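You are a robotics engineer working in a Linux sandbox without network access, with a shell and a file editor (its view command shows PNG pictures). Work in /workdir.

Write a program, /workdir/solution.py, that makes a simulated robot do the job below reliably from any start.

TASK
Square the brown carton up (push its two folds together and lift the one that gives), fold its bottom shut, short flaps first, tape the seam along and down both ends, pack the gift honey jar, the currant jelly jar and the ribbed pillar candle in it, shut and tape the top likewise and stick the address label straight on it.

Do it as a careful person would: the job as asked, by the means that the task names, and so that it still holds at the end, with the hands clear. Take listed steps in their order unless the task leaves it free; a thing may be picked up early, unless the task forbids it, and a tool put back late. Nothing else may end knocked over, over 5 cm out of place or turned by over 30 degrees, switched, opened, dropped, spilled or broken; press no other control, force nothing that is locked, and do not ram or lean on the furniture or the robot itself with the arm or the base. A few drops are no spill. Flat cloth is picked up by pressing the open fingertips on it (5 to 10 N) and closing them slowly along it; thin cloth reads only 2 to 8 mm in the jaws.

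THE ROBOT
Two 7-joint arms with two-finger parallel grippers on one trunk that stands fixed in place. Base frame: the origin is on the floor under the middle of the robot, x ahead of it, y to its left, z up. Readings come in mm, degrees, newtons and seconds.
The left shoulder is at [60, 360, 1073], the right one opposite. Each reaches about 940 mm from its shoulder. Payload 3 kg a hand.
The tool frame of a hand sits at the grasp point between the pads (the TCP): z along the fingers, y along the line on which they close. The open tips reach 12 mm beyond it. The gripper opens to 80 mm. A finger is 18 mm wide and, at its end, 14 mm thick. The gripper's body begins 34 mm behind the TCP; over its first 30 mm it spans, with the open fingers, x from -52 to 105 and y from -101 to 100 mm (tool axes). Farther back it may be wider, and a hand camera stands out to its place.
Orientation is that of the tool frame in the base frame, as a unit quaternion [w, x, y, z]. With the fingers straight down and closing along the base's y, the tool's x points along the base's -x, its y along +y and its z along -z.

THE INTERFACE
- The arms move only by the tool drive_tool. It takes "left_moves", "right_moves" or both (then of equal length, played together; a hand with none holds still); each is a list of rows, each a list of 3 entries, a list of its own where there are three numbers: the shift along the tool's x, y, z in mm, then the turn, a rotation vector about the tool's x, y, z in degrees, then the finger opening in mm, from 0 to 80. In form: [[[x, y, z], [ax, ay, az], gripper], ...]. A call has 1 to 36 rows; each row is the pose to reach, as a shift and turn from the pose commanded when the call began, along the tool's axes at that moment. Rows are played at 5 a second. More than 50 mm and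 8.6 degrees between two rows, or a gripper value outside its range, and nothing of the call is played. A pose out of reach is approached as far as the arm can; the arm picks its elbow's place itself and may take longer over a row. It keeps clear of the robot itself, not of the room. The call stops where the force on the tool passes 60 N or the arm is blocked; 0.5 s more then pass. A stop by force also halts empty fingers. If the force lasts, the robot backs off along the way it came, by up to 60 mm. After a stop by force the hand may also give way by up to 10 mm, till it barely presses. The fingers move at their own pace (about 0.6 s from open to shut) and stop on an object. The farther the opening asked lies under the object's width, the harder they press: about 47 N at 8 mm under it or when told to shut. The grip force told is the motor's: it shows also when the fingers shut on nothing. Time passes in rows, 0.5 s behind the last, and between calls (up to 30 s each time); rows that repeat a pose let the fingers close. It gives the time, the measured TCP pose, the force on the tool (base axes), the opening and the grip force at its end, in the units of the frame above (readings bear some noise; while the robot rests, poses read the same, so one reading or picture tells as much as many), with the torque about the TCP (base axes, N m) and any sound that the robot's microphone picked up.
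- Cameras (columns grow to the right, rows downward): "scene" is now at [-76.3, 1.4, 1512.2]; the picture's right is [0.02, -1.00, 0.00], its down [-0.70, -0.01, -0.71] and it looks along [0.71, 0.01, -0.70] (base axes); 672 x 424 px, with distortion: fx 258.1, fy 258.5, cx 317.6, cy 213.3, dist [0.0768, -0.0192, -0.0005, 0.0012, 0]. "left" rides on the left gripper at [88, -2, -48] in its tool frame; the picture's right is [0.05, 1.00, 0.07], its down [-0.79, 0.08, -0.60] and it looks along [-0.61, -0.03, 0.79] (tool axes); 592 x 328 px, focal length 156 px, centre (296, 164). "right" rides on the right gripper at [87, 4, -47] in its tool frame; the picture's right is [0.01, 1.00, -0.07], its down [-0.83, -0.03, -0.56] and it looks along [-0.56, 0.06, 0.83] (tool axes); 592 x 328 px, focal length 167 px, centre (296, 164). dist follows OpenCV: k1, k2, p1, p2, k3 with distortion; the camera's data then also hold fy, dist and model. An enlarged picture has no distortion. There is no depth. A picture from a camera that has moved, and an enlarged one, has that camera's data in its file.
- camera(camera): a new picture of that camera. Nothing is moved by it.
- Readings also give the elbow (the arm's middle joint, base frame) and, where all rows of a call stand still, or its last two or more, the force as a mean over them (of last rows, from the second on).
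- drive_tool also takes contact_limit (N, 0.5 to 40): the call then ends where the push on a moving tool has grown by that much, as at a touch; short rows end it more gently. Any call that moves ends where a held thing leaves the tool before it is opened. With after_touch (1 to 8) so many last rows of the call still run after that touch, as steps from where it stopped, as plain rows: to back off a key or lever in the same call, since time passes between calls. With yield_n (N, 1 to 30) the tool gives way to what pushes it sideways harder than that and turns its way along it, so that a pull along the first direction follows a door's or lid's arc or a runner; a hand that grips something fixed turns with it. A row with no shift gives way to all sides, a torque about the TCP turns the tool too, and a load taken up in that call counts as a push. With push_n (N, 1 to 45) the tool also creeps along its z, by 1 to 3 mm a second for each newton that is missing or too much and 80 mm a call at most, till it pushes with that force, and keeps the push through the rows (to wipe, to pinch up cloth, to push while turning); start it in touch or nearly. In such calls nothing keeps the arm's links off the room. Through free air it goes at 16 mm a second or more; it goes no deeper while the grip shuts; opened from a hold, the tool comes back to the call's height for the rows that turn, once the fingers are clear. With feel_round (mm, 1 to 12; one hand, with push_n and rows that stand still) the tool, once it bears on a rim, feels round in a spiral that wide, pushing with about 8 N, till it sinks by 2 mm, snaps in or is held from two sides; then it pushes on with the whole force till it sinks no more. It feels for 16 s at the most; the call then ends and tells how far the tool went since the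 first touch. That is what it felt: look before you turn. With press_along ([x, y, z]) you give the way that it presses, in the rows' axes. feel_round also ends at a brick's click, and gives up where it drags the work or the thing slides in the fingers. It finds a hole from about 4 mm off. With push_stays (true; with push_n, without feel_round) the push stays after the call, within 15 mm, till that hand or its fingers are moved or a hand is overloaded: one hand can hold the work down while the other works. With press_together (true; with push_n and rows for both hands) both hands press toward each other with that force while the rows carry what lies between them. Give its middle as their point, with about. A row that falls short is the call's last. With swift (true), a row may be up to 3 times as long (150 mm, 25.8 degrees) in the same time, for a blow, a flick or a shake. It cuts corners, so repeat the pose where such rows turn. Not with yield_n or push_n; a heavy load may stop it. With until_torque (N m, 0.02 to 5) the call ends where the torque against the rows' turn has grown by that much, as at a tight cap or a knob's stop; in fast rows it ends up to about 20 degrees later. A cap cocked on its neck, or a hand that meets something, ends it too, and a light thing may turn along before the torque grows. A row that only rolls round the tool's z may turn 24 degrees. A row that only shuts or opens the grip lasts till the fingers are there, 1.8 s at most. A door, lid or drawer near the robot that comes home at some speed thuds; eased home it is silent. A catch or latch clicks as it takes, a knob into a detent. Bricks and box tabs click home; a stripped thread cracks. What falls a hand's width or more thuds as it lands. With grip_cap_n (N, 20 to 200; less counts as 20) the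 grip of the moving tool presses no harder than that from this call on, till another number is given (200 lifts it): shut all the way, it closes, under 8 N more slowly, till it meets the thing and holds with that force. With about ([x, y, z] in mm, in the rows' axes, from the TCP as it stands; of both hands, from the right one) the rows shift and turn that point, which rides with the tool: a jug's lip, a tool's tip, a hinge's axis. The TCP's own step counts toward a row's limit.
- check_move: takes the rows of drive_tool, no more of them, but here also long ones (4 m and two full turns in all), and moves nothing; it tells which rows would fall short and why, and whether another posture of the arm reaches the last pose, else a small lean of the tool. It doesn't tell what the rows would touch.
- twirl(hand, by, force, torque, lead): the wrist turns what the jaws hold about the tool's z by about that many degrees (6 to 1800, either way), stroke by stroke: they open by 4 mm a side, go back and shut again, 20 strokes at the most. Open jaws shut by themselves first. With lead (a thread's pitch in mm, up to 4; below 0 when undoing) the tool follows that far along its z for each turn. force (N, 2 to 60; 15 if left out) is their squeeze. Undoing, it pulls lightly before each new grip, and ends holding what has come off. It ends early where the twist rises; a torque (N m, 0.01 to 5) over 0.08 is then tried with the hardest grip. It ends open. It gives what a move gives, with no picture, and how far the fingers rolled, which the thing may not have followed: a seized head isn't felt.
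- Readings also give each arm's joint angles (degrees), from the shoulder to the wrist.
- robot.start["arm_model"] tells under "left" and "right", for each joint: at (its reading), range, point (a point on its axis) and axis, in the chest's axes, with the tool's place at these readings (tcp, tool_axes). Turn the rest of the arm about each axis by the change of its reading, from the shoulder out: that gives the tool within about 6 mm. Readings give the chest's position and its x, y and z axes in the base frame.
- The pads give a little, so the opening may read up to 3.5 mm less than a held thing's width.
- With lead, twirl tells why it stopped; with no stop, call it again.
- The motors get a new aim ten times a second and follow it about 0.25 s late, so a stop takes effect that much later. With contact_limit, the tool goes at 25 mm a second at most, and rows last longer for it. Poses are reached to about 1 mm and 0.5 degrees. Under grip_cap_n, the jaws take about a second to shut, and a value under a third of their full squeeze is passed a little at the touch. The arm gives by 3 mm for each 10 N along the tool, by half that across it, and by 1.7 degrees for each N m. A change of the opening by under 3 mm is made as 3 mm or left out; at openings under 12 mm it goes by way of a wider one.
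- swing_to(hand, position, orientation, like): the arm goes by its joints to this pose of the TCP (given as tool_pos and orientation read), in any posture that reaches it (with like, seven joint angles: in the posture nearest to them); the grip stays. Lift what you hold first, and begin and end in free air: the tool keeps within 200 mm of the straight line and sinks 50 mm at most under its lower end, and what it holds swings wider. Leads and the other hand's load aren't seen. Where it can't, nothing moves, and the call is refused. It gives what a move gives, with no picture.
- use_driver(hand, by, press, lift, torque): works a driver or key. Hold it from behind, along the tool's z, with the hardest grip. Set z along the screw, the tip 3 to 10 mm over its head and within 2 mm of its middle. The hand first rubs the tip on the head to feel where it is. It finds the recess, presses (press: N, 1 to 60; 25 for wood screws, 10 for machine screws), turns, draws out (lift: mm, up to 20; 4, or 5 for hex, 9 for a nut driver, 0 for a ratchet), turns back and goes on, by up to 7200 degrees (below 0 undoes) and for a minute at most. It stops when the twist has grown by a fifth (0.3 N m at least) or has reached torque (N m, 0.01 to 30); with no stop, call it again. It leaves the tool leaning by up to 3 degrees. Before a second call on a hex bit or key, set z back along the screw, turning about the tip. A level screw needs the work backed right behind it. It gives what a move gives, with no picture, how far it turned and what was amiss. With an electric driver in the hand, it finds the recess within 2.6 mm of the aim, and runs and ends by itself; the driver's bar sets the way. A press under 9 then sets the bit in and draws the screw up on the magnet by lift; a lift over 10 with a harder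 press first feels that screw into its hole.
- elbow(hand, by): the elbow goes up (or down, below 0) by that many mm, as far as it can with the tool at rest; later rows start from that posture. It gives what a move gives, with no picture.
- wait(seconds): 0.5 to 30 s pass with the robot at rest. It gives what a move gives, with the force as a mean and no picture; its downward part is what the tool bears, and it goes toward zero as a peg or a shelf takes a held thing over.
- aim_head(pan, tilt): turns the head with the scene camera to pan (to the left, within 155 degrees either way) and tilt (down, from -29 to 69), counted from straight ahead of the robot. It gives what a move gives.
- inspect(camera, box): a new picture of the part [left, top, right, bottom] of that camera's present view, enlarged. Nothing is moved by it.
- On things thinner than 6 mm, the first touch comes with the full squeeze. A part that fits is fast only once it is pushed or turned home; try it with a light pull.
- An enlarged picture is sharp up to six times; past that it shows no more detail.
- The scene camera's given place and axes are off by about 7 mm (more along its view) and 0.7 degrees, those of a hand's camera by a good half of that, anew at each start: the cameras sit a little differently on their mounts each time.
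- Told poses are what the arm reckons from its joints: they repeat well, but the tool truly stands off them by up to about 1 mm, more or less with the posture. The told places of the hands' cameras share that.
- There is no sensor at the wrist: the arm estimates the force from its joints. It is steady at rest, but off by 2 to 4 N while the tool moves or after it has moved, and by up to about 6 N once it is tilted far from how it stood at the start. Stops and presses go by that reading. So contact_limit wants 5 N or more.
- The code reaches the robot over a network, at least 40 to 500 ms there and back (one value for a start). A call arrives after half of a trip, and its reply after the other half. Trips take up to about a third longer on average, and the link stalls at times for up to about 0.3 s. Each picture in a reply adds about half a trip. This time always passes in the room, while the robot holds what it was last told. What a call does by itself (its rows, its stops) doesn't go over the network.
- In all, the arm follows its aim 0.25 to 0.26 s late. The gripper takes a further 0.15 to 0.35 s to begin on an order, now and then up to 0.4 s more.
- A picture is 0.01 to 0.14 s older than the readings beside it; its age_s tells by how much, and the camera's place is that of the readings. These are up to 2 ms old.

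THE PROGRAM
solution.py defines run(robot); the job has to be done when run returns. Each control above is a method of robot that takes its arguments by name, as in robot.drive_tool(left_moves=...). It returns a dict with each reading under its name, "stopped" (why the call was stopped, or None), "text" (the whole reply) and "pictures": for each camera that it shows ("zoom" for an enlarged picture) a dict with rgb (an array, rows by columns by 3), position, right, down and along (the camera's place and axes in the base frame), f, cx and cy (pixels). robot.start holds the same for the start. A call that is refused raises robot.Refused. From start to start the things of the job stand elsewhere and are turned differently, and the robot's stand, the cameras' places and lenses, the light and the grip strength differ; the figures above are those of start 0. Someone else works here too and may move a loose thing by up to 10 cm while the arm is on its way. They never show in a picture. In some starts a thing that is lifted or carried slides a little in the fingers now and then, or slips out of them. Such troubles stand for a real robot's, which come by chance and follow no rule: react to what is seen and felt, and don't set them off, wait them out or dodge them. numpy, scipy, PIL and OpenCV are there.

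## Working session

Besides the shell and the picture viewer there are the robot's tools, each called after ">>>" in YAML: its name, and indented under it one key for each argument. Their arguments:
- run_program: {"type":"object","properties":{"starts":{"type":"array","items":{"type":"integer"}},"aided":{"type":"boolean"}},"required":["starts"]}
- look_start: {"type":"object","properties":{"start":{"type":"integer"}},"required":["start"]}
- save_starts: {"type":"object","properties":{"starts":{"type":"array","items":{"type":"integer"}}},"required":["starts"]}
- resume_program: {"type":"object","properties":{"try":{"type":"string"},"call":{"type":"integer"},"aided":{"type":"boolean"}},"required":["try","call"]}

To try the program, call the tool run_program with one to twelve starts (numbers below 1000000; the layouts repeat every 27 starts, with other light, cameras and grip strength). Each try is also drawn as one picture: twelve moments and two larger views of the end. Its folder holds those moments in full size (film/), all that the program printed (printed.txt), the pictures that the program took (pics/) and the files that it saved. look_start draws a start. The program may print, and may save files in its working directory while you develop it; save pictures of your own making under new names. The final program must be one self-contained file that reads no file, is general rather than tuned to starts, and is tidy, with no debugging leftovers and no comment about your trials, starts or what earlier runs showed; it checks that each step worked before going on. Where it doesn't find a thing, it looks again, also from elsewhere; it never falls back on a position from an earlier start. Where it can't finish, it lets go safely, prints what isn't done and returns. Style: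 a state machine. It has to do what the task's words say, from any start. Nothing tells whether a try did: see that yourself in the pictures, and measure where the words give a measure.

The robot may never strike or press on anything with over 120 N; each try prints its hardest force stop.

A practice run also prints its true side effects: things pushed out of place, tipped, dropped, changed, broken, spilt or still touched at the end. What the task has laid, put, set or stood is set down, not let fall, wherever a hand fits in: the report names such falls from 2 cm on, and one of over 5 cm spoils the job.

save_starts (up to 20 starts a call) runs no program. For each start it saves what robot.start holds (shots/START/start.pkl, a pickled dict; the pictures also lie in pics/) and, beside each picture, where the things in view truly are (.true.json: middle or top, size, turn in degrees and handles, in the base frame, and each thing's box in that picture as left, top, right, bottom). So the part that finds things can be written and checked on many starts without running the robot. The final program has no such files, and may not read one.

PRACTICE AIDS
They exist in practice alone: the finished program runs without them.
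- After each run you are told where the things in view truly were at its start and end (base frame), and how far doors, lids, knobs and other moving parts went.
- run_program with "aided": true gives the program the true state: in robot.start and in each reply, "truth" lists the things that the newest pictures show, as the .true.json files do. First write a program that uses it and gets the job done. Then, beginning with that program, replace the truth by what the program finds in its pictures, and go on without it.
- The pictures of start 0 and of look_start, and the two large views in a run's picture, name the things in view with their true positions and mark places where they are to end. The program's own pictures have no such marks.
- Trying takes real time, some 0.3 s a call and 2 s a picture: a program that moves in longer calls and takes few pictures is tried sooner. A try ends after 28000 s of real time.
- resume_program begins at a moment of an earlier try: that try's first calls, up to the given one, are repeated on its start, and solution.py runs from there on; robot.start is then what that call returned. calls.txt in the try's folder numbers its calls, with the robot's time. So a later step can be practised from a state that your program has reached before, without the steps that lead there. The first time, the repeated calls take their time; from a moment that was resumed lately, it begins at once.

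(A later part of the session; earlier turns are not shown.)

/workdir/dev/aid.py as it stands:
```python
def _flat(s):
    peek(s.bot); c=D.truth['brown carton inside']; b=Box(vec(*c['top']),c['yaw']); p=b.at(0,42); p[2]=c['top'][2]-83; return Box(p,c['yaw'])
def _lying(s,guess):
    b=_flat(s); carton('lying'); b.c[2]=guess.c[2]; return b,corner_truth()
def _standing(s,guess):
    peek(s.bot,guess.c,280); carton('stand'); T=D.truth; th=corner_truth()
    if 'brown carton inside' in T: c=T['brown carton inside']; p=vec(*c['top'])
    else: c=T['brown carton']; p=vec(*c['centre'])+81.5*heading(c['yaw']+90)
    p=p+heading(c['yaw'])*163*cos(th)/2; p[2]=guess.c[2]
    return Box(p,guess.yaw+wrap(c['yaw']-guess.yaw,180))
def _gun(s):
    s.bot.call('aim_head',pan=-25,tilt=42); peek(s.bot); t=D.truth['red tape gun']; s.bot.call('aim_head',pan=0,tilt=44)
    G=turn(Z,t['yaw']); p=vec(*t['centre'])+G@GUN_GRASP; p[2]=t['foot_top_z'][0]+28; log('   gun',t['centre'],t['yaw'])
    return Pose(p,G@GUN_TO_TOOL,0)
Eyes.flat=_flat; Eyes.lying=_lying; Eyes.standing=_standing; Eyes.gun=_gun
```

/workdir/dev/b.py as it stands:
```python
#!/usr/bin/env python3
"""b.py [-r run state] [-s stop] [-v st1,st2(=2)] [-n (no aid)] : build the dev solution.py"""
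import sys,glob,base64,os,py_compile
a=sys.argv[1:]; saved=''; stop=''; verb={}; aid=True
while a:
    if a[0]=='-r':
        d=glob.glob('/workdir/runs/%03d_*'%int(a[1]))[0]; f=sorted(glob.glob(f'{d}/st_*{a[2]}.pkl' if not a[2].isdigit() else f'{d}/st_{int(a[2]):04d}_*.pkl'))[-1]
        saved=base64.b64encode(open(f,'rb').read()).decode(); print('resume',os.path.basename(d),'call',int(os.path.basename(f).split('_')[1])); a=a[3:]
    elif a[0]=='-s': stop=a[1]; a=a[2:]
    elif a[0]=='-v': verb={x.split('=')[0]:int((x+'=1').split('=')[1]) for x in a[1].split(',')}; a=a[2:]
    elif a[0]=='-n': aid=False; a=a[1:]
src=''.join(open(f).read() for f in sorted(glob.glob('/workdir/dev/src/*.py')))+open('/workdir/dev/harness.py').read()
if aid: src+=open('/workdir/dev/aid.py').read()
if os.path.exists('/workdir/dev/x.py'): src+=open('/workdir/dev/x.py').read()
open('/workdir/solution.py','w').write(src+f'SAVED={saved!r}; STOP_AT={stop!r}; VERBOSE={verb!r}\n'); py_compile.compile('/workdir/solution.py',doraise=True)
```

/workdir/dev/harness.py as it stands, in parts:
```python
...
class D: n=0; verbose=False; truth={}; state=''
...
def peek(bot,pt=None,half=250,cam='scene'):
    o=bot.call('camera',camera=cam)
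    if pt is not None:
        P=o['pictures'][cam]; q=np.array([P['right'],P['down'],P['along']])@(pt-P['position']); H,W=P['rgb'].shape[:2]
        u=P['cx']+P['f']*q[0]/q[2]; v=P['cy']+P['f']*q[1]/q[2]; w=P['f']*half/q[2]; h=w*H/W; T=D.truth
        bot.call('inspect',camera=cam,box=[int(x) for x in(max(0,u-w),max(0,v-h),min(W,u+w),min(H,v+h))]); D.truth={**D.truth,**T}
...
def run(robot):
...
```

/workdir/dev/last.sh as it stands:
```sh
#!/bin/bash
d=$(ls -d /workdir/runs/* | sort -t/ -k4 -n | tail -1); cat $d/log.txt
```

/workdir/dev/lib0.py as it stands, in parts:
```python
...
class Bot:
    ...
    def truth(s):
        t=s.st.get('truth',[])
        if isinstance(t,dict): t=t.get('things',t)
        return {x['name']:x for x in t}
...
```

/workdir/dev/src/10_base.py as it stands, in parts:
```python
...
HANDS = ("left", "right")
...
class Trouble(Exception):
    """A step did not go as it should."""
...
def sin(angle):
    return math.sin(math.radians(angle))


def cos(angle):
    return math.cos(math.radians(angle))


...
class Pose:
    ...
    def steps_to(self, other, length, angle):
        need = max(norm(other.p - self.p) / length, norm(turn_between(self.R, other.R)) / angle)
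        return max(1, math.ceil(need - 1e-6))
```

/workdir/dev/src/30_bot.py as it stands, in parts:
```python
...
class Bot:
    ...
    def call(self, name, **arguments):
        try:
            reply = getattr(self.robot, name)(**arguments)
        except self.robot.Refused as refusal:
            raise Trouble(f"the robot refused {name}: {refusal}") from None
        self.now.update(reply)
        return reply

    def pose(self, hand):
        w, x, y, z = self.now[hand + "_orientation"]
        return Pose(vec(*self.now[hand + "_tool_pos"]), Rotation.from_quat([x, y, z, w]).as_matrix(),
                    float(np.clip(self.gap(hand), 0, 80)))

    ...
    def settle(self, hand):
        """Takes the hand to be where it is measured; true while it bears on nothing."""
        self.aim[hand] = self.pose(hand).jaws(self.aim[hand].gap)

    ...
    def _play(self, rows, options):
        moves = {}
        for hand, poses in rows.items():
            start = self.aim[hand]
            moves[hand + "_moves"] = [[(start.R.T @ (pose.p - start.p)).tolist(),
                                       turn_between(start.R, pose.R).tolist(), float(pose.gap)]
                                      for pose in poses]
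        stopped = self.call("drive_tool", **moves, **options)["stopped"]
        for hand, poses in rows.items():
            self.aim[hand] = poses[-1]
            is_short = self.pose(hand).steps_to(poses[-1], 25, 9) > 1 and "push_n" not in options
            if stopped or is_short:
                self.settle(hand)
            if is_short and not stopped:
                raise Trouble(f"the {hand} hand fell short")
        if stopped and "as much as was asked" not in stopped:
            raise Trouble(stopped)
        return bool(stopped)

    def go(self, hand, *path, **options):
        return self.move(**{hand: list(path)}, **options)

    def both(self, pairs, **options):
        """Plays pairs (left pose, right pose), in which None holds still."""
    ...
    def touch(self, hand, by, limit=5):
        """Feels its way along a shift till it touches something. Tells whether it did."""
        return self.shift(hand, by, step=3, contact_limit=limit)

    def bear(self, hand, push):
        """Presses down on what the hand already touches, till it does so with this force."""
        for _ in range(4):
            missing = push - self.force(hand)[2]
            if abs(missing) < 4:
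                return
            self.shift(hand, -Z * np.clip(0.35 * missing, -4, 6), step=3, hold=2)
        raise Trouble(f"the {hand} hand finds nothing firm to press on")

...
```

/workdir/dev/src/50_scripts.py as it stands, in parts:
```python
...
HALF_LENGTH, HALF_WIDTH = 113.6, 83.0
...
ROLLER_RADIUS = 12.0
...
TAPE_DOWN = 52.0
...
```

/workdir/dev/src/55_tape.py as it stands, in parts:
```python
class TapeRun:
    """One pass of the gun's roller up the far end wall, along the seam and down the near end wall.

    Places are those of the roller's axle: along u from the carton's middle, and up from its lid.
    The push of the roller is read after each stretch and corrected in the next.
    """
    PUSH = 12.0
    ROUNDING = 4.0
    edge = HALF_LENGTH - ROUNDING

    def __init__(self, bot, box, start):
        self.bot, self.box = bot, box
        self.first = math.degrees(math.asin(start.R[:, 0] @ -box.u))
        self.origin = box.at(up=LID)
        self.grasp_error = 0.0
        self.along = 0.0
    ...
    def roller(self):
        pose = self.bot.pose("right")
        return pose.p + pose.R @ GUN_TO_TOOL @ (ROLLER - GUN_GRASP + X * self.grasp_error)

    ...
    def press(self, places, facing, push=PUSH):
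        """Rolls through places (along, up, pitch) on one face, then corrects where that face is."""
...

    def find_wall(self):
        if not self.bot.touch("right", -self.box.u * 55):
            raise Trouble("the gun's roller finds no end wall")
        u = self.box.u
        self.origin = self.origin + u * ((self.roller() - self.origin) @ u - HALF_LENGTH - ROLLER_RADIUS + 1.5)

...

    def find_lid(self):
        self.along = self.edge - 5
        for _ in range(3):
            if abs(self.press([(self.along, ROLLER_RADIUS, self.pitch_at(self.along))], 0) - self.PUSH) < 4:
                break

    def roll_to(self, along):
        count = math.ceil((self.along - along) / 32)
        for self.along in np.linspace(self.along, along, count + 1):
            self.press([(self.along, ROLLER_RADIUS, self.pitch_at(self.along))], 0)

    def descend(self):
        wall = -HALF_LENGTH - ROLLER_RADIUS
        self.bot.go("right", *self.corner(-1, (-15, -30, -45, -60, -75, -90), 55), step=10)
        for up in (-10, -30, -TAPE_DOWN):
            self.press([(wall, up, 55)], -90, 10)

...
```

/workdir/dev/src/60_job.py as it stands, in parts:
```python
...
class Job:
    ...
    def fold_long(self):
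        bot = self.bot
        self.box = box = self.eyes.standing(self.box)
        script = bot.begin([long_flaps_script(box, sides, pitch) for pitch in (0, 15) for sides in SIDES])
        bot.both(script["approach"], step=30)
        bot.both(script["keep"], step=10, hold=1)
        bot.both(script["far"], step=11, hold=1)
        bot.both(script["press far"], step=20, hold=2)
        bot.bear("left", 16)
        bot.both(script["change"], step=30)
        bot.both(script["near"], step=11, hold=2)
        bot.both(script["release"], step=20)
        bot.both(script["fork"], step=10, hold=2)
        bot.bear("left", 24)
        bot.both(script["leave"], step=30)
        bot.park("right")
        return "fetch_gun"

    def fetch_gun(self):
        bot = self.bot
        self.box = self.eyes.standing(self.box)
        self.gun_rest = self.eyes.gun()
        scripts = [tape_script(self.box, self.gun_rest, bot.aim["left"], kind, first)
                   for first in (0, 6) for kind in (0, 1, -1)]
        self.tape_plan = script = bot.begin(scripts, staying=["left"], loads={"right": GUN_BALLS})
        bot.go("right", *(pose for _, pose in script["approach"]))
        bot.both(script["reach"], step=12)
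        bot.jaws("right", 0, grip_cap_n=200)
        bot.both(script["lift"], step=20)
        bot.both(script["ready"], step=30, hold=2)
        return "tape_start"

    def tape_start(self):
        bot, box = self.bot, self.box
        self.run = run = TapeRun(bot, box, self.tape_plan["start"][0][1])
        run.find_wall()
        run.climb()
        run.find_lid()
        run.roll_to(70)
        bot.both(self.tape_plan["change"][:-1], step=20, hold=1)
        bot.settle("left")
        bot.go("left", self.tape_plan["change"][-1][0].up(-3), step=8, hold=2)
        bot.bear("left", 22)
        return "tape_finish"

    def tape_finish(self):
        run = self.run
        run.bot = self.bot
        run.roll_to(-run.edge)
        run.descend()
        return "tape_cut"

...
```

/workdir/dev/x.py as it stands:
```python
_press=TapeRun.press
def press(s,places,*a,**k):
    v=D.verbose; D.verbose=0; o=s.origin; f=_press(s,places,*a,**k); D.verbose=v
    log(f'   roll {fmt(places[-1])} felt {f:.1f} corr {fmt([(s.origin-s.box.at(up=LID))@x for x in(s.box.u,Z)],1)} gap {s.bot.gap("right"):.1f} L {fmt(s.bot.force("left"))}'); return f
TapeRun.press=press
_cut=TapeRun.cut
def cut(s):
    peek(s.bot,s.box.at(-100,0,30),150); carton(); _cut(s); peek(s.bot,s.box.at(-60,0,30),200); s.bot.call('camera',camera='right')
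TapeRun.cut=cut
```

```bash
cd /workdir; dev/last.sh; grep -n "aim_head\|swing" runs/045*/calls.txt | tail -5
```

```text
== fold_long @52 t=129
    stand frontB=-70 ('629,-223,859', -24.0, 90) ('663,-148,901', -24.0)
== fetch_gun @71 t=181
    stand backB=90 frontB=90 frontT=2 leftB=90 leftW=88 rightB=90 ('621,-223,859', -25.0, 90) ('655,-149,901', -25.0)
   gun [791.0, -439.0, 759.0] 8.0
   plan 0/6 margin 14
 [77] swing:3 r 380,-500,1150 F-0,1,-0 g64
 [79] fetch_gun:7 r 738,-464,802 F-1,-0,0 g64
 [80] fetch_gun:8 r 738,-465,758 F-1,-0,0 g64
 [81] fetch_gun:9 r 738,-465,758 F1,-1,1 g22
 [82] fetch_gun:10 r 738,-465,888 F-0,0,-6 g22
 [83] fetch_gun:11 r 831,-232,1054 F1,-2,-4 g22
== tape_start @83 t=207
 [84] find_wall:1 r 796,-216,1055 F0,-1,-3 g22 STOP  row 16 (right hand): the force on the tool changed by as much as
 [85] press:2 r 793,-215,1058 F6,-3,-4 g22 heard: rip
   roll 126,-52,0 felt 5.4 corr -4.0,0.0 gap 22.1 L -4,2,4
 [86] press:2 r 790,-213,1080 F4,-4,-4 g22 heard: rip
   roll 126,-30,0 felt 4.5 corr -7.1,0.0 gap 22.1 L -4,2,4
 [87] press:2 r 787,-212,1102 F3,-3,-4 g22 heard: rip
   roll 126,-8,0 felt 2.9 corr -11.0,0.0 gap 22.1 L -4,1,4
 [88] climb:4 r 783,-208,1118 F2,-2,-4 g22 heard: rip
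   roll 105,12,0 felt 4.1 corr -11.0,-1.7 gap 22.1 L -0,1,4
   roll 105,12,0 felt 7.7 corr -11.0,-2.7 gap 22.1 L -0,1,4
   roll 105,12,0 felt 8.6 corr -11.0,-3.4 gap 22.1 L -0,1,4
   roll 105,12,0 felt 10.5 corr -11.0,-3.8 gap 22.1 L -0,1,4
   roll 87,12,1 felt 11.1 corr -11.0,-3.9 gap 22.1 L -0,1,0
 [94] press:2 r 740,-188,1118 F2,-1,8 g22 heard: rip
   roll 70,12,2 felt 12.0 corr -11.0,-3.9 gap 22.1 L 1,0,-0
 [95] tape_start:7 l 664,-96,984 F1,-0,-0 g50
 [96] tape_start:9 l 663,-94,924 F0,-2,3 g50
 [97] bear:6 l 663,-94,924 F-4,2,14 g50
 [98] bear:6 l 663,-94,924 F-5,2,17 g50
 [99] bear:6 l 663,-94,924 F-6,3,21 g50
== tape_finish @99 t=238
   roll 70,12,2 felt 9.9 corr -11.0,-4.4 gap 22.1 L -6,3,21
 [101] press:2 r 694,-166,1120 F2,-1,8 g22 heard: rip
   roll 40,12,8 felt 11.4 corr -11.0,-4.4 gap 22.1 L -6,3,21
 [102] press:2 r 648,-145,1120 F2,-2,8 g22 heard: rip
   roll 10,12,13 felt 11.5 corr -11.0,-4.5 gap 22.1 L -6,3,21
 [103] press:2 r 589,-118,1114 F1,-2,9 g22 heard: rip
   roll -20,12,23 felt 12.4 corr -11.0,-4.4 gap 22.1 L -5,3,21
 [104] press:2 r 525,-88,1100 F2,-2,6 g22 heard: rip
   roll -50,12,34 felt 9.3 corr -11.0,-5.5 gap 21.8 L -6,3,22
 [105] press:2 r 467,-60,1079 F2,-2,8 g22 heard: rip
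   roll -80,12,45 felt 11.7 corr -11.0,-5.7 gap 21.8 L -6,3,22
 [106] press:2 r 415,-36,1054 F2,-2,7 g22 heard: rip
   roll -110,12,55 felt 11.2 corr -11.0,-6.1 gap 21.8 L -6,3,22
 [107] descend:2 r 413,-35,1054 F-2,-1,10 g22
   roll -126,-10,55 felt 3.1 corr -7.2,-6.1 gap 22.1 L -5,2,21
 [109] press:2 r 417,-36,1029 F-2,-0,14 g24 heard: rip
   roll -126,-30,55 felt 2.6 corr -3.0,-6.1 gap 24.1 L -5,2,21
 [110] press:2 r 421,-38,1007 F-1,-1,15 g27 heard: rip
   roll -126,-52,55 felt 2.2 corr 1.3,-6.1 gap 26.6 L -5,2,21
== tape_cut @110 t=261
     backB=90 frontB=90 leftB=90 leftW=88 rightB=90 ('611,-217,859', -22.0, 90) ('642,-141,901', -22.0)
 [113] cut:3 r 441,-46,1022 F-2,0,14 g27 heard: rip
 [114] cut:3 r 458,-54,1035 F-2,-1,19 g28
 [115] cut:3 r 472,-61,1045 F-2,0,19 g29 heard: rip
 [116] cut:3 r 488,-68,1054 F-5,1,25 g30
 [117] cut:4 r 454,-53,1050 F3,-4,20 g30 heard: rip
 [118] cut:5 r 438,-48,1128 F-0,-1,-4 g22 heard: rip
== return_gun @121 t=270
 [122] return_gun:2 r 738,-464,889 F-0,-0,-4 g22 heard: snap
 [123] return_gun:3 r 738,-465,775 F-0,-0,-5 g22
 [124] return_gun:4 r 739,-465,760 F-1,-0,-3 g22 STOP  row 8 (right hand): the force on the tool changed by as much as 
 [125] return_gun:5 r 738,-465,760 F-0,0,-0 g64
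 [126] return_gun:6 l 664,-94,994 F1,-0,-1 g50 r 740,-465,869 F0,-1,-2 g64
 [127] park:4 l 524,10,1072 F-0,0,-1 g50 r 637,-449,1062 F-0,0,0 g64
== done @129 t=295
    end  ('612,-217,859', -22.0, 90) ('643,-141,901', -22.0)
74:74 183.3 s aim_head
76:76 185.0 s aim_head
78:78 191.3 s swing_to
128:128 291.8 s swing_to
129:129 295.3 s swing_to
```

```bash
cd /workdir; python dev/mont.py last6
```

```text
/workdir/runs/045_start9 (1344, 1270) ['144_zoom.png', '151_scene.png', '152_zoom.png', '153_right.png', '163_scene.png', '164_zoom.png']
```

View /tmp/m.png

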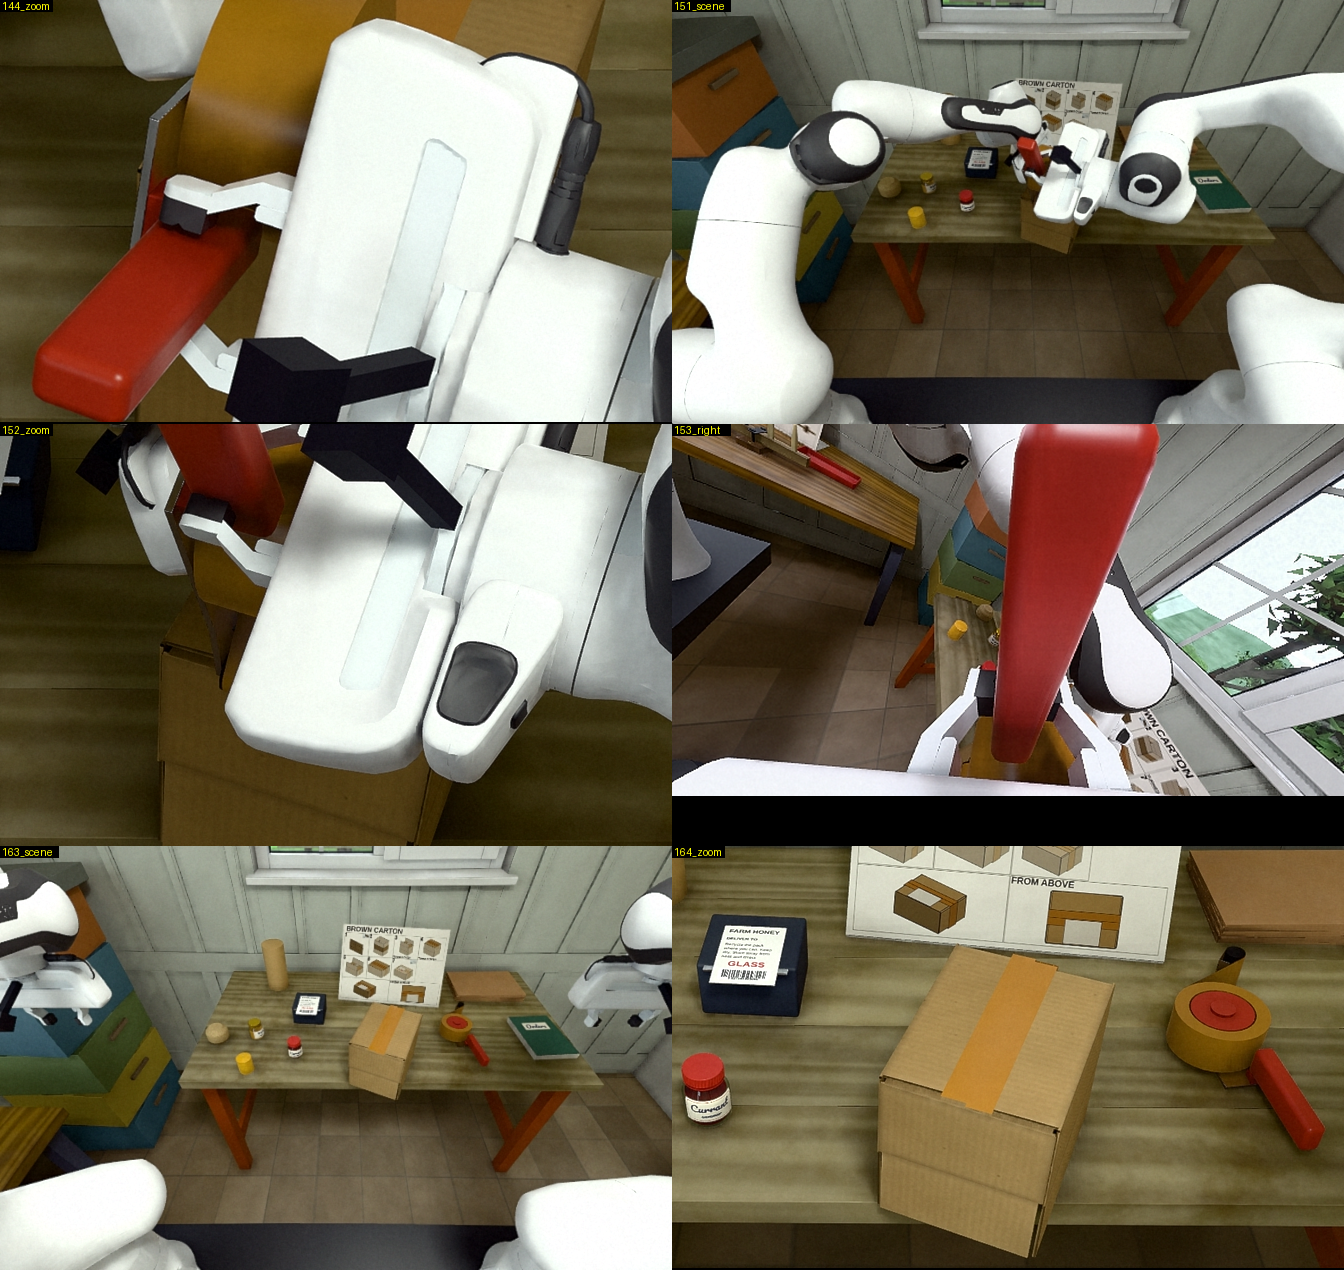

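```bash
cd /workdir/dev/src
python - <<'E'
s=open('55_tape.py').read()
a=s.index('    def find_wall'); b=s.index('    def find_lid')
s=s[:a]+'''    def find_wall(self, side):
        """Feels for the far (1) or near (-1) end wall."""
        out = self.box.u * side
        if not self.bot.touch("right", -out * 55):
            raise Trouble("the gun's roller finds no end wall")
        self.origin = self.origin + out * ((self.roller() - self.origin) @ out - HALF_LENGTH - ROLLER_RADIUS + 1.5)

    def climb(self):
        self.find_wall(1)
        wall, radius = HALF_LENGTH + ROLLER_RADIUS, ROLLER_RADIUS + self.ROUNDING
        for up in (-TAPE_DOWN, -30, -8):
            self.press([(wall, up, self.first)], 90, self.WALL_PUSH)
        corner = [self.pose(self.edge + radius * sin(facing), radius * cos(facing) - self.ROUNDING, self.first,
                            facing, 7) for facing in (90, 75, 60, 45, 30, 15)]
        self.bot.go("right", *corner, step=10)

'''+s[b:]
s=s.replace('''        self.bot.go("right", *self.corner(-1, (-15, -30, -45, -60, -75, -90), 55), step=10)
        for up in (-10, -30, -TAPE_DOWN):
            self.press([(wall, up, 55)], -90, 10)''','''        self.bot.go("right", self.pose(wall + 5, 10, 55, 0, 7), self.pose(wall - 4, 2, 55, 0, 3),
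                    self.pose(wall - 7, -9, 55), step=6, hold=2)
        self.find_wall(-1)
        for up in (-10, -30, -TAPE_DOWN):
            self.press([(wall, up, 55)], -90, self.WALL_PUSH)''')
s=s.replace("    PUSH = 12.0\n","    PUSH, WALL_PUSH = 12.0, 8.0\n")
open('55_tape.py','w').write(s)
s=open('60_job.py').read()
s=s.replace("        run.find_wall()\n","")
s=s.replace('''        bot.both(script["ready"], step=30, hold=2)
''','''        bot.both(script["ready"], step=30, hold=2)
        bot.bear("left", 26)
''')
s=s.replace('''        bot.bear("left", 24)
''','''        bot.bear("left", 14)
''')
open('60_job.py','w').write(s)
s=open('30_bot.py').read()
s=s.replace('''        self.settle(hand)
        if reply["stopped"]:''','''        for each in HANDS:
            self.settle(each)
        if reply["stopped"]:''')
s=s.replace("for _ in range(4):\n            missing","for _ in range(5):\n            missing")
open('30_bot.py','w').write(s)
E
cd ..; python b.py -r 45 fetch_gun -v fetch_gun=2,tape_start,tape_finish,tape_cut,return_gun
```

```text
resume 045_start9 call 71
```

>>> resume_program:
  try: "045_start9"
  call: 71
  aided: true

```text
start 9: the program ran to its end; ended at 184 s after 6 calls; force stops 0; side effects: parcel back bottom is still touched; parcel front bottom is still touched; picture: runs/046_start9/film.png
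truly, at the start (base frame, mm): gift honey jar middle [807.0, 313.0, 765.0], turned -30.0 degrees; brown carton inside top [646.0, -42.0, 814.0], turned -86.0 degrees; currant jelly jar middle [709.0, 159.0, 765.0], turned -72.0 degrees; ribbed pillar candle middle [638.0, 315.0, 760.0], turned -141.0 degrees; address label middle [903.0, 125.0, 805.0], turned -94.0 degrees; brown carton front bottom flap middle [599.0, -45.0, 732.0], turned to 0.0 degrees (shut 90.0, open 0.0); brown carton left bottom flap middle [601.0, -15.0, 739.0], turned to 0.0 degrees (shut 90.0, open 0.0); brown carton back bottom flap middle [611.0, -205.0, 741.0], turned to 0.0 degrees (shut 90.0, open 0.0); brown carton left wall middle [686.0, -9.0, 739.0], turned to 2.0 degrees (shut 90.0, open 0.0); brown carton back wall middle [699.0, -198.0, 741.0], turned to 178.0 degrees (shut 90.0, open 0.0); brown carton left top flap middle [770.0, -3.0, 739.0], turned to 0.0 degrees (shut 90.0, open 0.0); brown carton front top flap middle [776.0, -32.0, 732.0], turned to 0.0 degrees (shut 90.0, open 0.0); brown carton back top flap middle [788.0, -192.0, 741.0], turned to 0.0 degrees (shut 90.0, open 0.0); parcel string ball middle [789.0, 449.0, 760.0], turned -117.0 degrees
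truly, at the end (base frame, mm): brown carton middle [621.0, -223.0, 859.0], turned -25.0 degrees; gift honey jar middle [807.0, 313.0, 765.0], turned -30.0 degrees; brown carton inside top [655.0, -149.0, 901.0], turned -25.0 degrees; currant jelly jar middle [709.0, 159.0, 765.0], turned -72.0 degrees; ribbed pillar candle middle [638.0, 315.0, 760.0], turned -141.0 degrees; address label middle [903.0, 125.0, 805.0], turned -94.0 degrees; brown carton left bottom flap middle [592.0, -122.0, 903.0], turned to 90.0 degrees (shut 90.0, open 0.0); brown carton left wall middle [556.0, -104.0, 859.0], turned to 87.8 degrees (shut 90.0, open 0.0); brown carton front bottom flap middle [638.0, -186.0, 907.0], turned to 90.3 degrees (shut 90.0, open 0.0); brown carton back bottom flap middle [677.0, -114.0, 907.0], turned to 90.3 degrees (shut 90.0, open 0.0); brown carton back wall middle [694.0, -77.0, 859.0], turned to 92.2 degrees (shut 90.0, open 0.0); brown carton right bottom flap middle [723.0, -179.0, 903.0], turned to 90.0 degrees (shut 90.0, open 0.0); brown carton left top flap middle [556.0, -104.0, 774.0], turned to 0.0 degrees (shut 90.0, open 0.0); brown carton front top flap middle [622.0, -222.0, 770.0], turned to 2.5 degrees (shut 90.0, open 0.0); brown carton back top flap middle [694.0, -77.0, 770.0], turned to -0.6 degrees (shut 90.0, open 0.0); brown carton right wall middle [759.0, -197.0, 859.0], turned to 87.8 degrees (shut 90.0, open 0.0)
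truly, parts that move: brown carton front bottom flap turns from 90 (shut) to 0 (open) degrees: 0 at the start, -69.9 to 90.3 on the way, 90.3 at the end; brown carton left bottom flap turns from 90 (shut) to 0 (open) degrees: 0 at the start, 0 to 91.2 on the way, 90 at the end; brown carton back bottom flap turns from 90 (shut) to 0 (open) degrees: 0 at the start, -66.1 to 90.3 on the way, 90.3 at the end; brown carton left wall turns from 90 (shut) to 0 (open) degrees: 2 at the start, 2 to 89.8 on the way, 87.8 at the end; brown carton back wall turns from 90 (shut) to 0 (open) degrees: 178 at the start, 90.2 to 178 on the way, 92.2 at the end; brown carton left top flap turns from 90 (shut) to 0 (open) degrees: 0 at the start, 0 to 0 on the way, 0 at the end; brown carton front top flap turns from 90 (shut) to 0 (open) degrees: 0 at the start, -0.2 to 2.6 on the way, 2.5 at the end; brown carton back top flap turns from 90 (shut) to 0 (open) degrees: 0 at the start, -0.8 to 0.9 on the way, -0.6 at the end
```

```bash
cd /workdir; dev/last.sh; python dev/mont.py -c 1 last1
```

```text
== fetch_gun @71 t=181
    stand backB=90 frontB=90 frontT=2 leftB=90 leftW=88 rightB=90 ('621,-223,859', -25.0, 90) ('655,-149,901', -25.0)
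(job,'step') else getattr(job,state)()
                                                      ~~~~~~~~~~~~~~~~~~^^
  File "solution.py", line 853, in fetch_gun
    self.gun_rest = self.eyes.gun()
                    ~~~~~~~~~~~~~^^
  File "solution.py", line 983, in _gun
    s.bot.call('aim_head',pan=-25,tilt=42); peek(s.bot); t=D.truth['red tape gun']; s.bot.call('aim_head',pan=0,tilt=44)
                                                           ~~~~~~~^^^^^^^^^^^^^^^^
KeyError: 'red tape gun'

[ 29.  35.  16.  94. -17.  44.  29.] [  4. -42. -22. 142. -15.  78.  -9.]
    end backB=90 frontB=90 frontT=2 leftB=90 leftW=88 rightB=90 ('621,-223,859', -25.0, 90) ('655,-149,901', -25.0)
/workdir/runs/046_start9 (672, 422) ['106_zoom.png']
```

View /tmp/m.png

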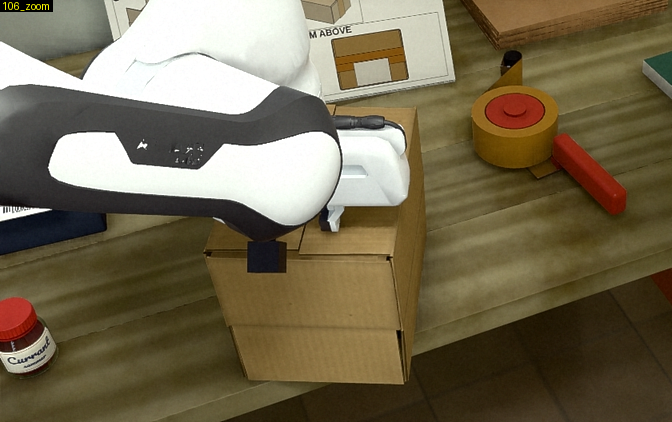

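```bash
cd /workdir/dev; python - <<'E'
s=open('aid.py').read()
s=s.replace("s.bot.call('aim_head',pan=-25,tilt=42); peek(s.bot); t=D.truth['red tape gun']; s.bot.call('aim_head',pan=0,tilt=44)","t=dict(centre=[791,-439,759],yaw=8,foot_top_z=[730])")
open('aid.py','w').write(s)
E
python b.py -r 45 fetch_gun -v fetch_gun=2,tape_start,tape_finish,tape_cut,return_gun
```

```text
resume 045_start9 call 71
```

>>> resume_program:
  try: "045_start9"
  call: 71
  aided: true

```text
start 9: the program ran to its end; ended at 295 s after 58 calls; force stops 0; side effects: none; picture: runs/047_start9/film.png
truly, at the start (base frame, mm): gift honey jar middle [807.0, 313.0, 765.0], turned -30.0 degrees; brown carton inside top [646.0, -42.0, 814.0], turned -86.0 degrees; currant jelly jar middle [709.0, 159.0, 765.0], turned -72.0 degrees; ribbed pillar candle middle [638.0, 315.0, 760.0], turned -141.0 degrees; address label middle [903.0, 125.0, 805.0], turned -94.0 degrees; brown carton front bottom flap middle [599.0, -45.0, 732.0], turned to 0.0 degrees (shut 90.0, open 0.0); brown carton left bottom flap middle [601.0, -15.0, 739.0], turned to 0.0 degrees (shut 90.0, open 0.0); brown carton back bottom flap middle [611.0, -205.0, 741.0], turned to 0.0 degrees (shut 90.0, open 0.0); brown carton left wall middle [686.0, -9.0, 739.0], turned to 2.0 degrees (shut 90.0, open 0.0); brown carton back wall middle [699.0, -198.0, 741.0], turned to 178.0 degrees (shut 90.0, open 0.0); brown carton left top flap middle [770.0, -3.0, 739.0], turned to 0.0 degrees (shut 90.0, open 0.0); brown carton front top flap middle [776.0, -32.0, 732.0], turned to 0.0 degrees (shut 90.0, open 0.0); brown carton back top flap middle [788.0, -192.0, 741.0], turned to 0.0 degrees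 (shut 90.0, open 0.0); parcel string ball middle [789.0, 449.0, 760.0], turned -117.0 degrees
truly, at the end (base frame, mm): brown carton middle [679.0, -223.0, 859.0], turned -8.0 degrees; gift honey jar middle [807.0, 313.0, 765.0], turned -30.0 degrees; brown carton inside top [690.0, -142.0, 901.0], turned -8.0 degrees; currant jelly jar middle [709.0, 159.0, 765.0], turned -72.0 degrees; ribbed pillar candle middle [638.0, 315.0, 760.0], turned -141.0 degrees; address label middle [903.0, 125.0, 805.0], turned -94.0 degrees
truly, parts that move: brown carton front bottom flap turns from 90 (shut) to 0 (open) degrees: 0 at the start, 0 to 90.3 on the way, 90.2 at the end; brown carton left bottom flap turns from 90 (shut) to 0 (open) degrees: 0 at the start, 0 to 90 on the way, 89.9 at the end; brown carton back bottom flap turns from 90 (shut) to 0 (open) degrees: 0 at the start, 0 to 90.3 on the way, 90.2 at the end; brown carton left wall turns from 90 (shut) to 0 (open) degrees: 2 at the start, 2 to 87.8 on the way, 87.6 at the end; brown carton back wall turns from 90 (shut) to 0 (open) degrees: 178 at the start, 92.2 to 178 on the way, 92.4 at the end; brown carton left top flap turns from 90 (shut) to 0 (open) degrees: 0 at the start, 0 to 0 on the way, 0 at the end; brown carton front top flap turns from 90 (shut) to 0 (open) degrees: 0 at the start, 0 to 2.5 on the way, 0.3 at the end; brown carton back top flap turns from 90 (shut) to 0 (open) degrees: 0 at the start, -0.6 to 0.5 on the way, 0.1 at the end
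```

```bash
cd /workdir; dev/last.sh; python dev/mont.py -c 1 last1
```

```text
== fetch_gun @71 t=181
    stand backB=90 frontB=90 frontT=2 leftB=90 leftW=88 rightB=90 ('621,-223,859', -25.0, 90) ('655,-149,901', -25.0)
   gun [791, -439, 759] 8
   plan 0/6 margin 14
 [74] swing:3 l 588,-118,922 F-3,3,20 g36 r 380,-499,1149 F-1,1,0 g64
 [76] fetch_gun:7 l 588,-118,922 F-2,3,20 g36 r 740,-465,803 F0,0,-2 g64
 [77] fetch_gun:8 l 588,-118,922 F-3,3,20 g36 r 740,-464,758 F-0,1,0 g64
 [78] fetch_gun:9 l 588,-118,922 F-3,3,20 g36 r 740,-464,758 F-0,1,-0 g22
 [79] fetch_gun:10 l 588,-118,922 F-2,3,20 g36 r 740,-464,888 F0,-1,-6 g22
 [80] fetch_gun:11 l 588,-118,922 F-2,2,19 g36 r 831,-232,1057 F-1,-1,-4 g22
 [81] bear:6 l 588,-118,922 F-1,2,22 g36 r 831,-232,1057 F-0,-1,-4 g22
== tape_start @81 t=206
 [82] find_wall:3 r 798,-216,1057 F1,-2,-3 g22 heard: rip STOP  row 15 (right hand): the force on the tool changed by as much as
   roll 126,-52,0 felt 7.5 corr -1.9,0.0 gap 22.1 L -4,4,5
 [84] press:2 r 795,-216,1078 F4,-3,-5 g22 heard: rip
   roll 126,-30,0 felt 4.6 corr -3.8,0.0 gap 22.1 L -4,3,4
 [85] press:2 r 793,-214,1100 F3,-3,-5 g22 heard: rip
   roll 126,-8,0 felt 4.1 corr -6.0,0.0 gap 22.1 L -4,3,4
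 [86] climb:7 r 788,-211,1117 F-1,-0,-5 g22 heard: rip
   roll 105,12,0 felt 1.8 corr -6.0,-2.2 gap 22.1 L 0,2,4
   roll 105,12,0 felt 6.5 corr -6.0,-3.4 gap 22.1 L 0,1,3
   roll 105,12,0 felt 7.4 corr -6.0,-4.5 gap 22.1 L 1,1,2
   roll 105,12,0 felt 9.2 corr -6.0,-5.1 gap 22.1 L 1,1,2
 [91] press:2 r 764,-199,1116 F1,-2,8 g22 heard: rip
   roll 87,12,1 felt 11.0 corr -6.0,-5.3 gap 22.1 L 1,2,1
   roll 70,12,2 felt 8.9 corr -6.0,-5.9 gap 22.1 L 0,2,1
 [93] tape_start:6 l 662,-93,972 F-1,1,-0 g50
 [94] tape_start:8 l 662,-94,924 F-1,1,3 g50
 [95] bear:6 l 662,-94,924 F-4,3,14 g50
 [96] bear:6 l 662,-94,924 F-4,3,19 g50
== tape_finish @96 t=234
   roll 70,12,2 felt 10.6 corr -6.0,-6.2 gap 22.1 L -3,3,19
 [98] press:2 r 698,-170,1118 F1,-3,7 g22 heard: rip
   roll 40,12,8 felt 10.8 corr -6.0,-6.3 gap 22.1 L -5,3,18
 [99] press:2 r 653,-148,1118 F1,-2,5 g22 heard: rip
   roll 10,12,13 felt 8.5 corr -6.0,-6.9 gap 22.1 L -5,3,18
 [100] press:2 r 594,-120,1113 F1,-2,4 g22 heard: rip
   roll -20,12,23 felt 7.0 corr -6.0,-8.1 gap 22.1 L -4,1,17
 [101] press:2 r 530,-92,1100 F0,-1,5 g22 heard: rip
   roll -50,12,34 felt 8.7 corr -6.0,-9.5 gap 21.8 L -4,2,17
 [102] press:2 r 472,-65,1079 F2,-2,7 g22 heard: rip
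   roll -80,12,45 felt 10.6 corr -6.0,-10.2 gap 21.8 L -4,2,17
 [103] press:2 r 418,-40,1050 F-0,-1,-3 g22 heard: rip, rip
   roll -110,12,55 felt 0.5 corr -6.0,-15.2 gap 22.1 L 0,-1,16
 [104] descend:2 r 404,-34,1034 F1,-2,-2 g22
 [105] find_wall:3 r 417,-40,1034 F-1,-1,-4 g22 STOP  row 7 (right hand): the force on the tool changed by as much as 
   roll -126,-10,55 felt 1.5 corr 1.6,-15.2 gap 22.1 L 2,0,-1
   roll -126,-30,55 felt 0.8 corr 5.6,-15.2 gap 22.1 L 1,0,-0
   roll -126,-52,55 felt 0.3 corr 9.9,-15.2 gap 22.1 L 1,-0,-0
== tape_cut @108 t=260
     backB=90 frontB=90 leftB=90 leftW=88 rightB=90 ('651,-224,859', -14.0, 90) ('671,-144,901', -14.0)
 [111] cut:3 r 449,-52,1006 F-2,0,-5 g22
 [112] cut:3 r 465,-60,1018 F-2,-2,-4 g22 heard: snap
 [113] cut:3 r 480,-67,1027 F-1,-1,-2 g22
 [114] cut:3 r 496,-75,1035 F-0,-2,-4 g22
 [115] cut:4 r 460,-58,1032 F1,-3,-3 g22
 [116] cut:5 r 445,-51,1118 F0,-2,-5 g22
== return_gun @119 t=269
 [120] return_gun:2 r 740,-463,889 F-0,0,-5 g22
 [121] return_gun:3 r 740,-463,774 F-0,0,-5 g22
 [122] return_gun:4 r 740,-463,758 F-1,-1,1 g22 STOP  row 8 (right hand): the force on the tool changed by as much as 
 [123] return_gun:5 r 740,-463,758 F-1,-0,-1 g64
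 [124] return_gun:6 l 665,-94,994 F-0,1,-1 g50 r 740,-464,867 F0,-1,-1 g64
 [125] park:4 l 526,10,1071 F-0,0,-1 g50 r 635,-448,1060 F-1,0,0 g64
== done @127 t=295
    end  ('679,-223,859', -8.0, 90) ('690,-142,901', -8.0)
/workdir/runs/047_start9 (672, 422) ['165_zoom.png']
```

View /tmp/m.png

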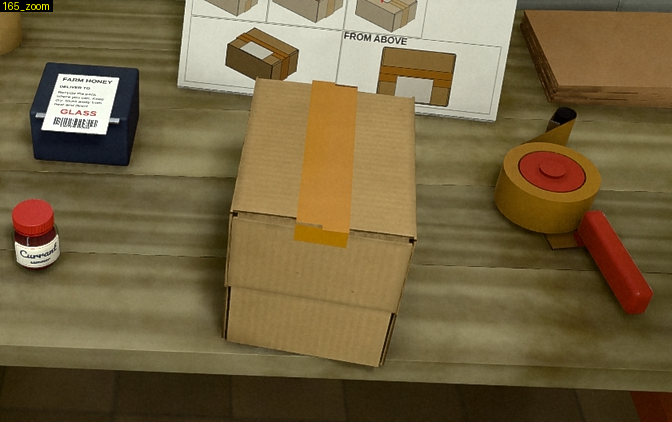

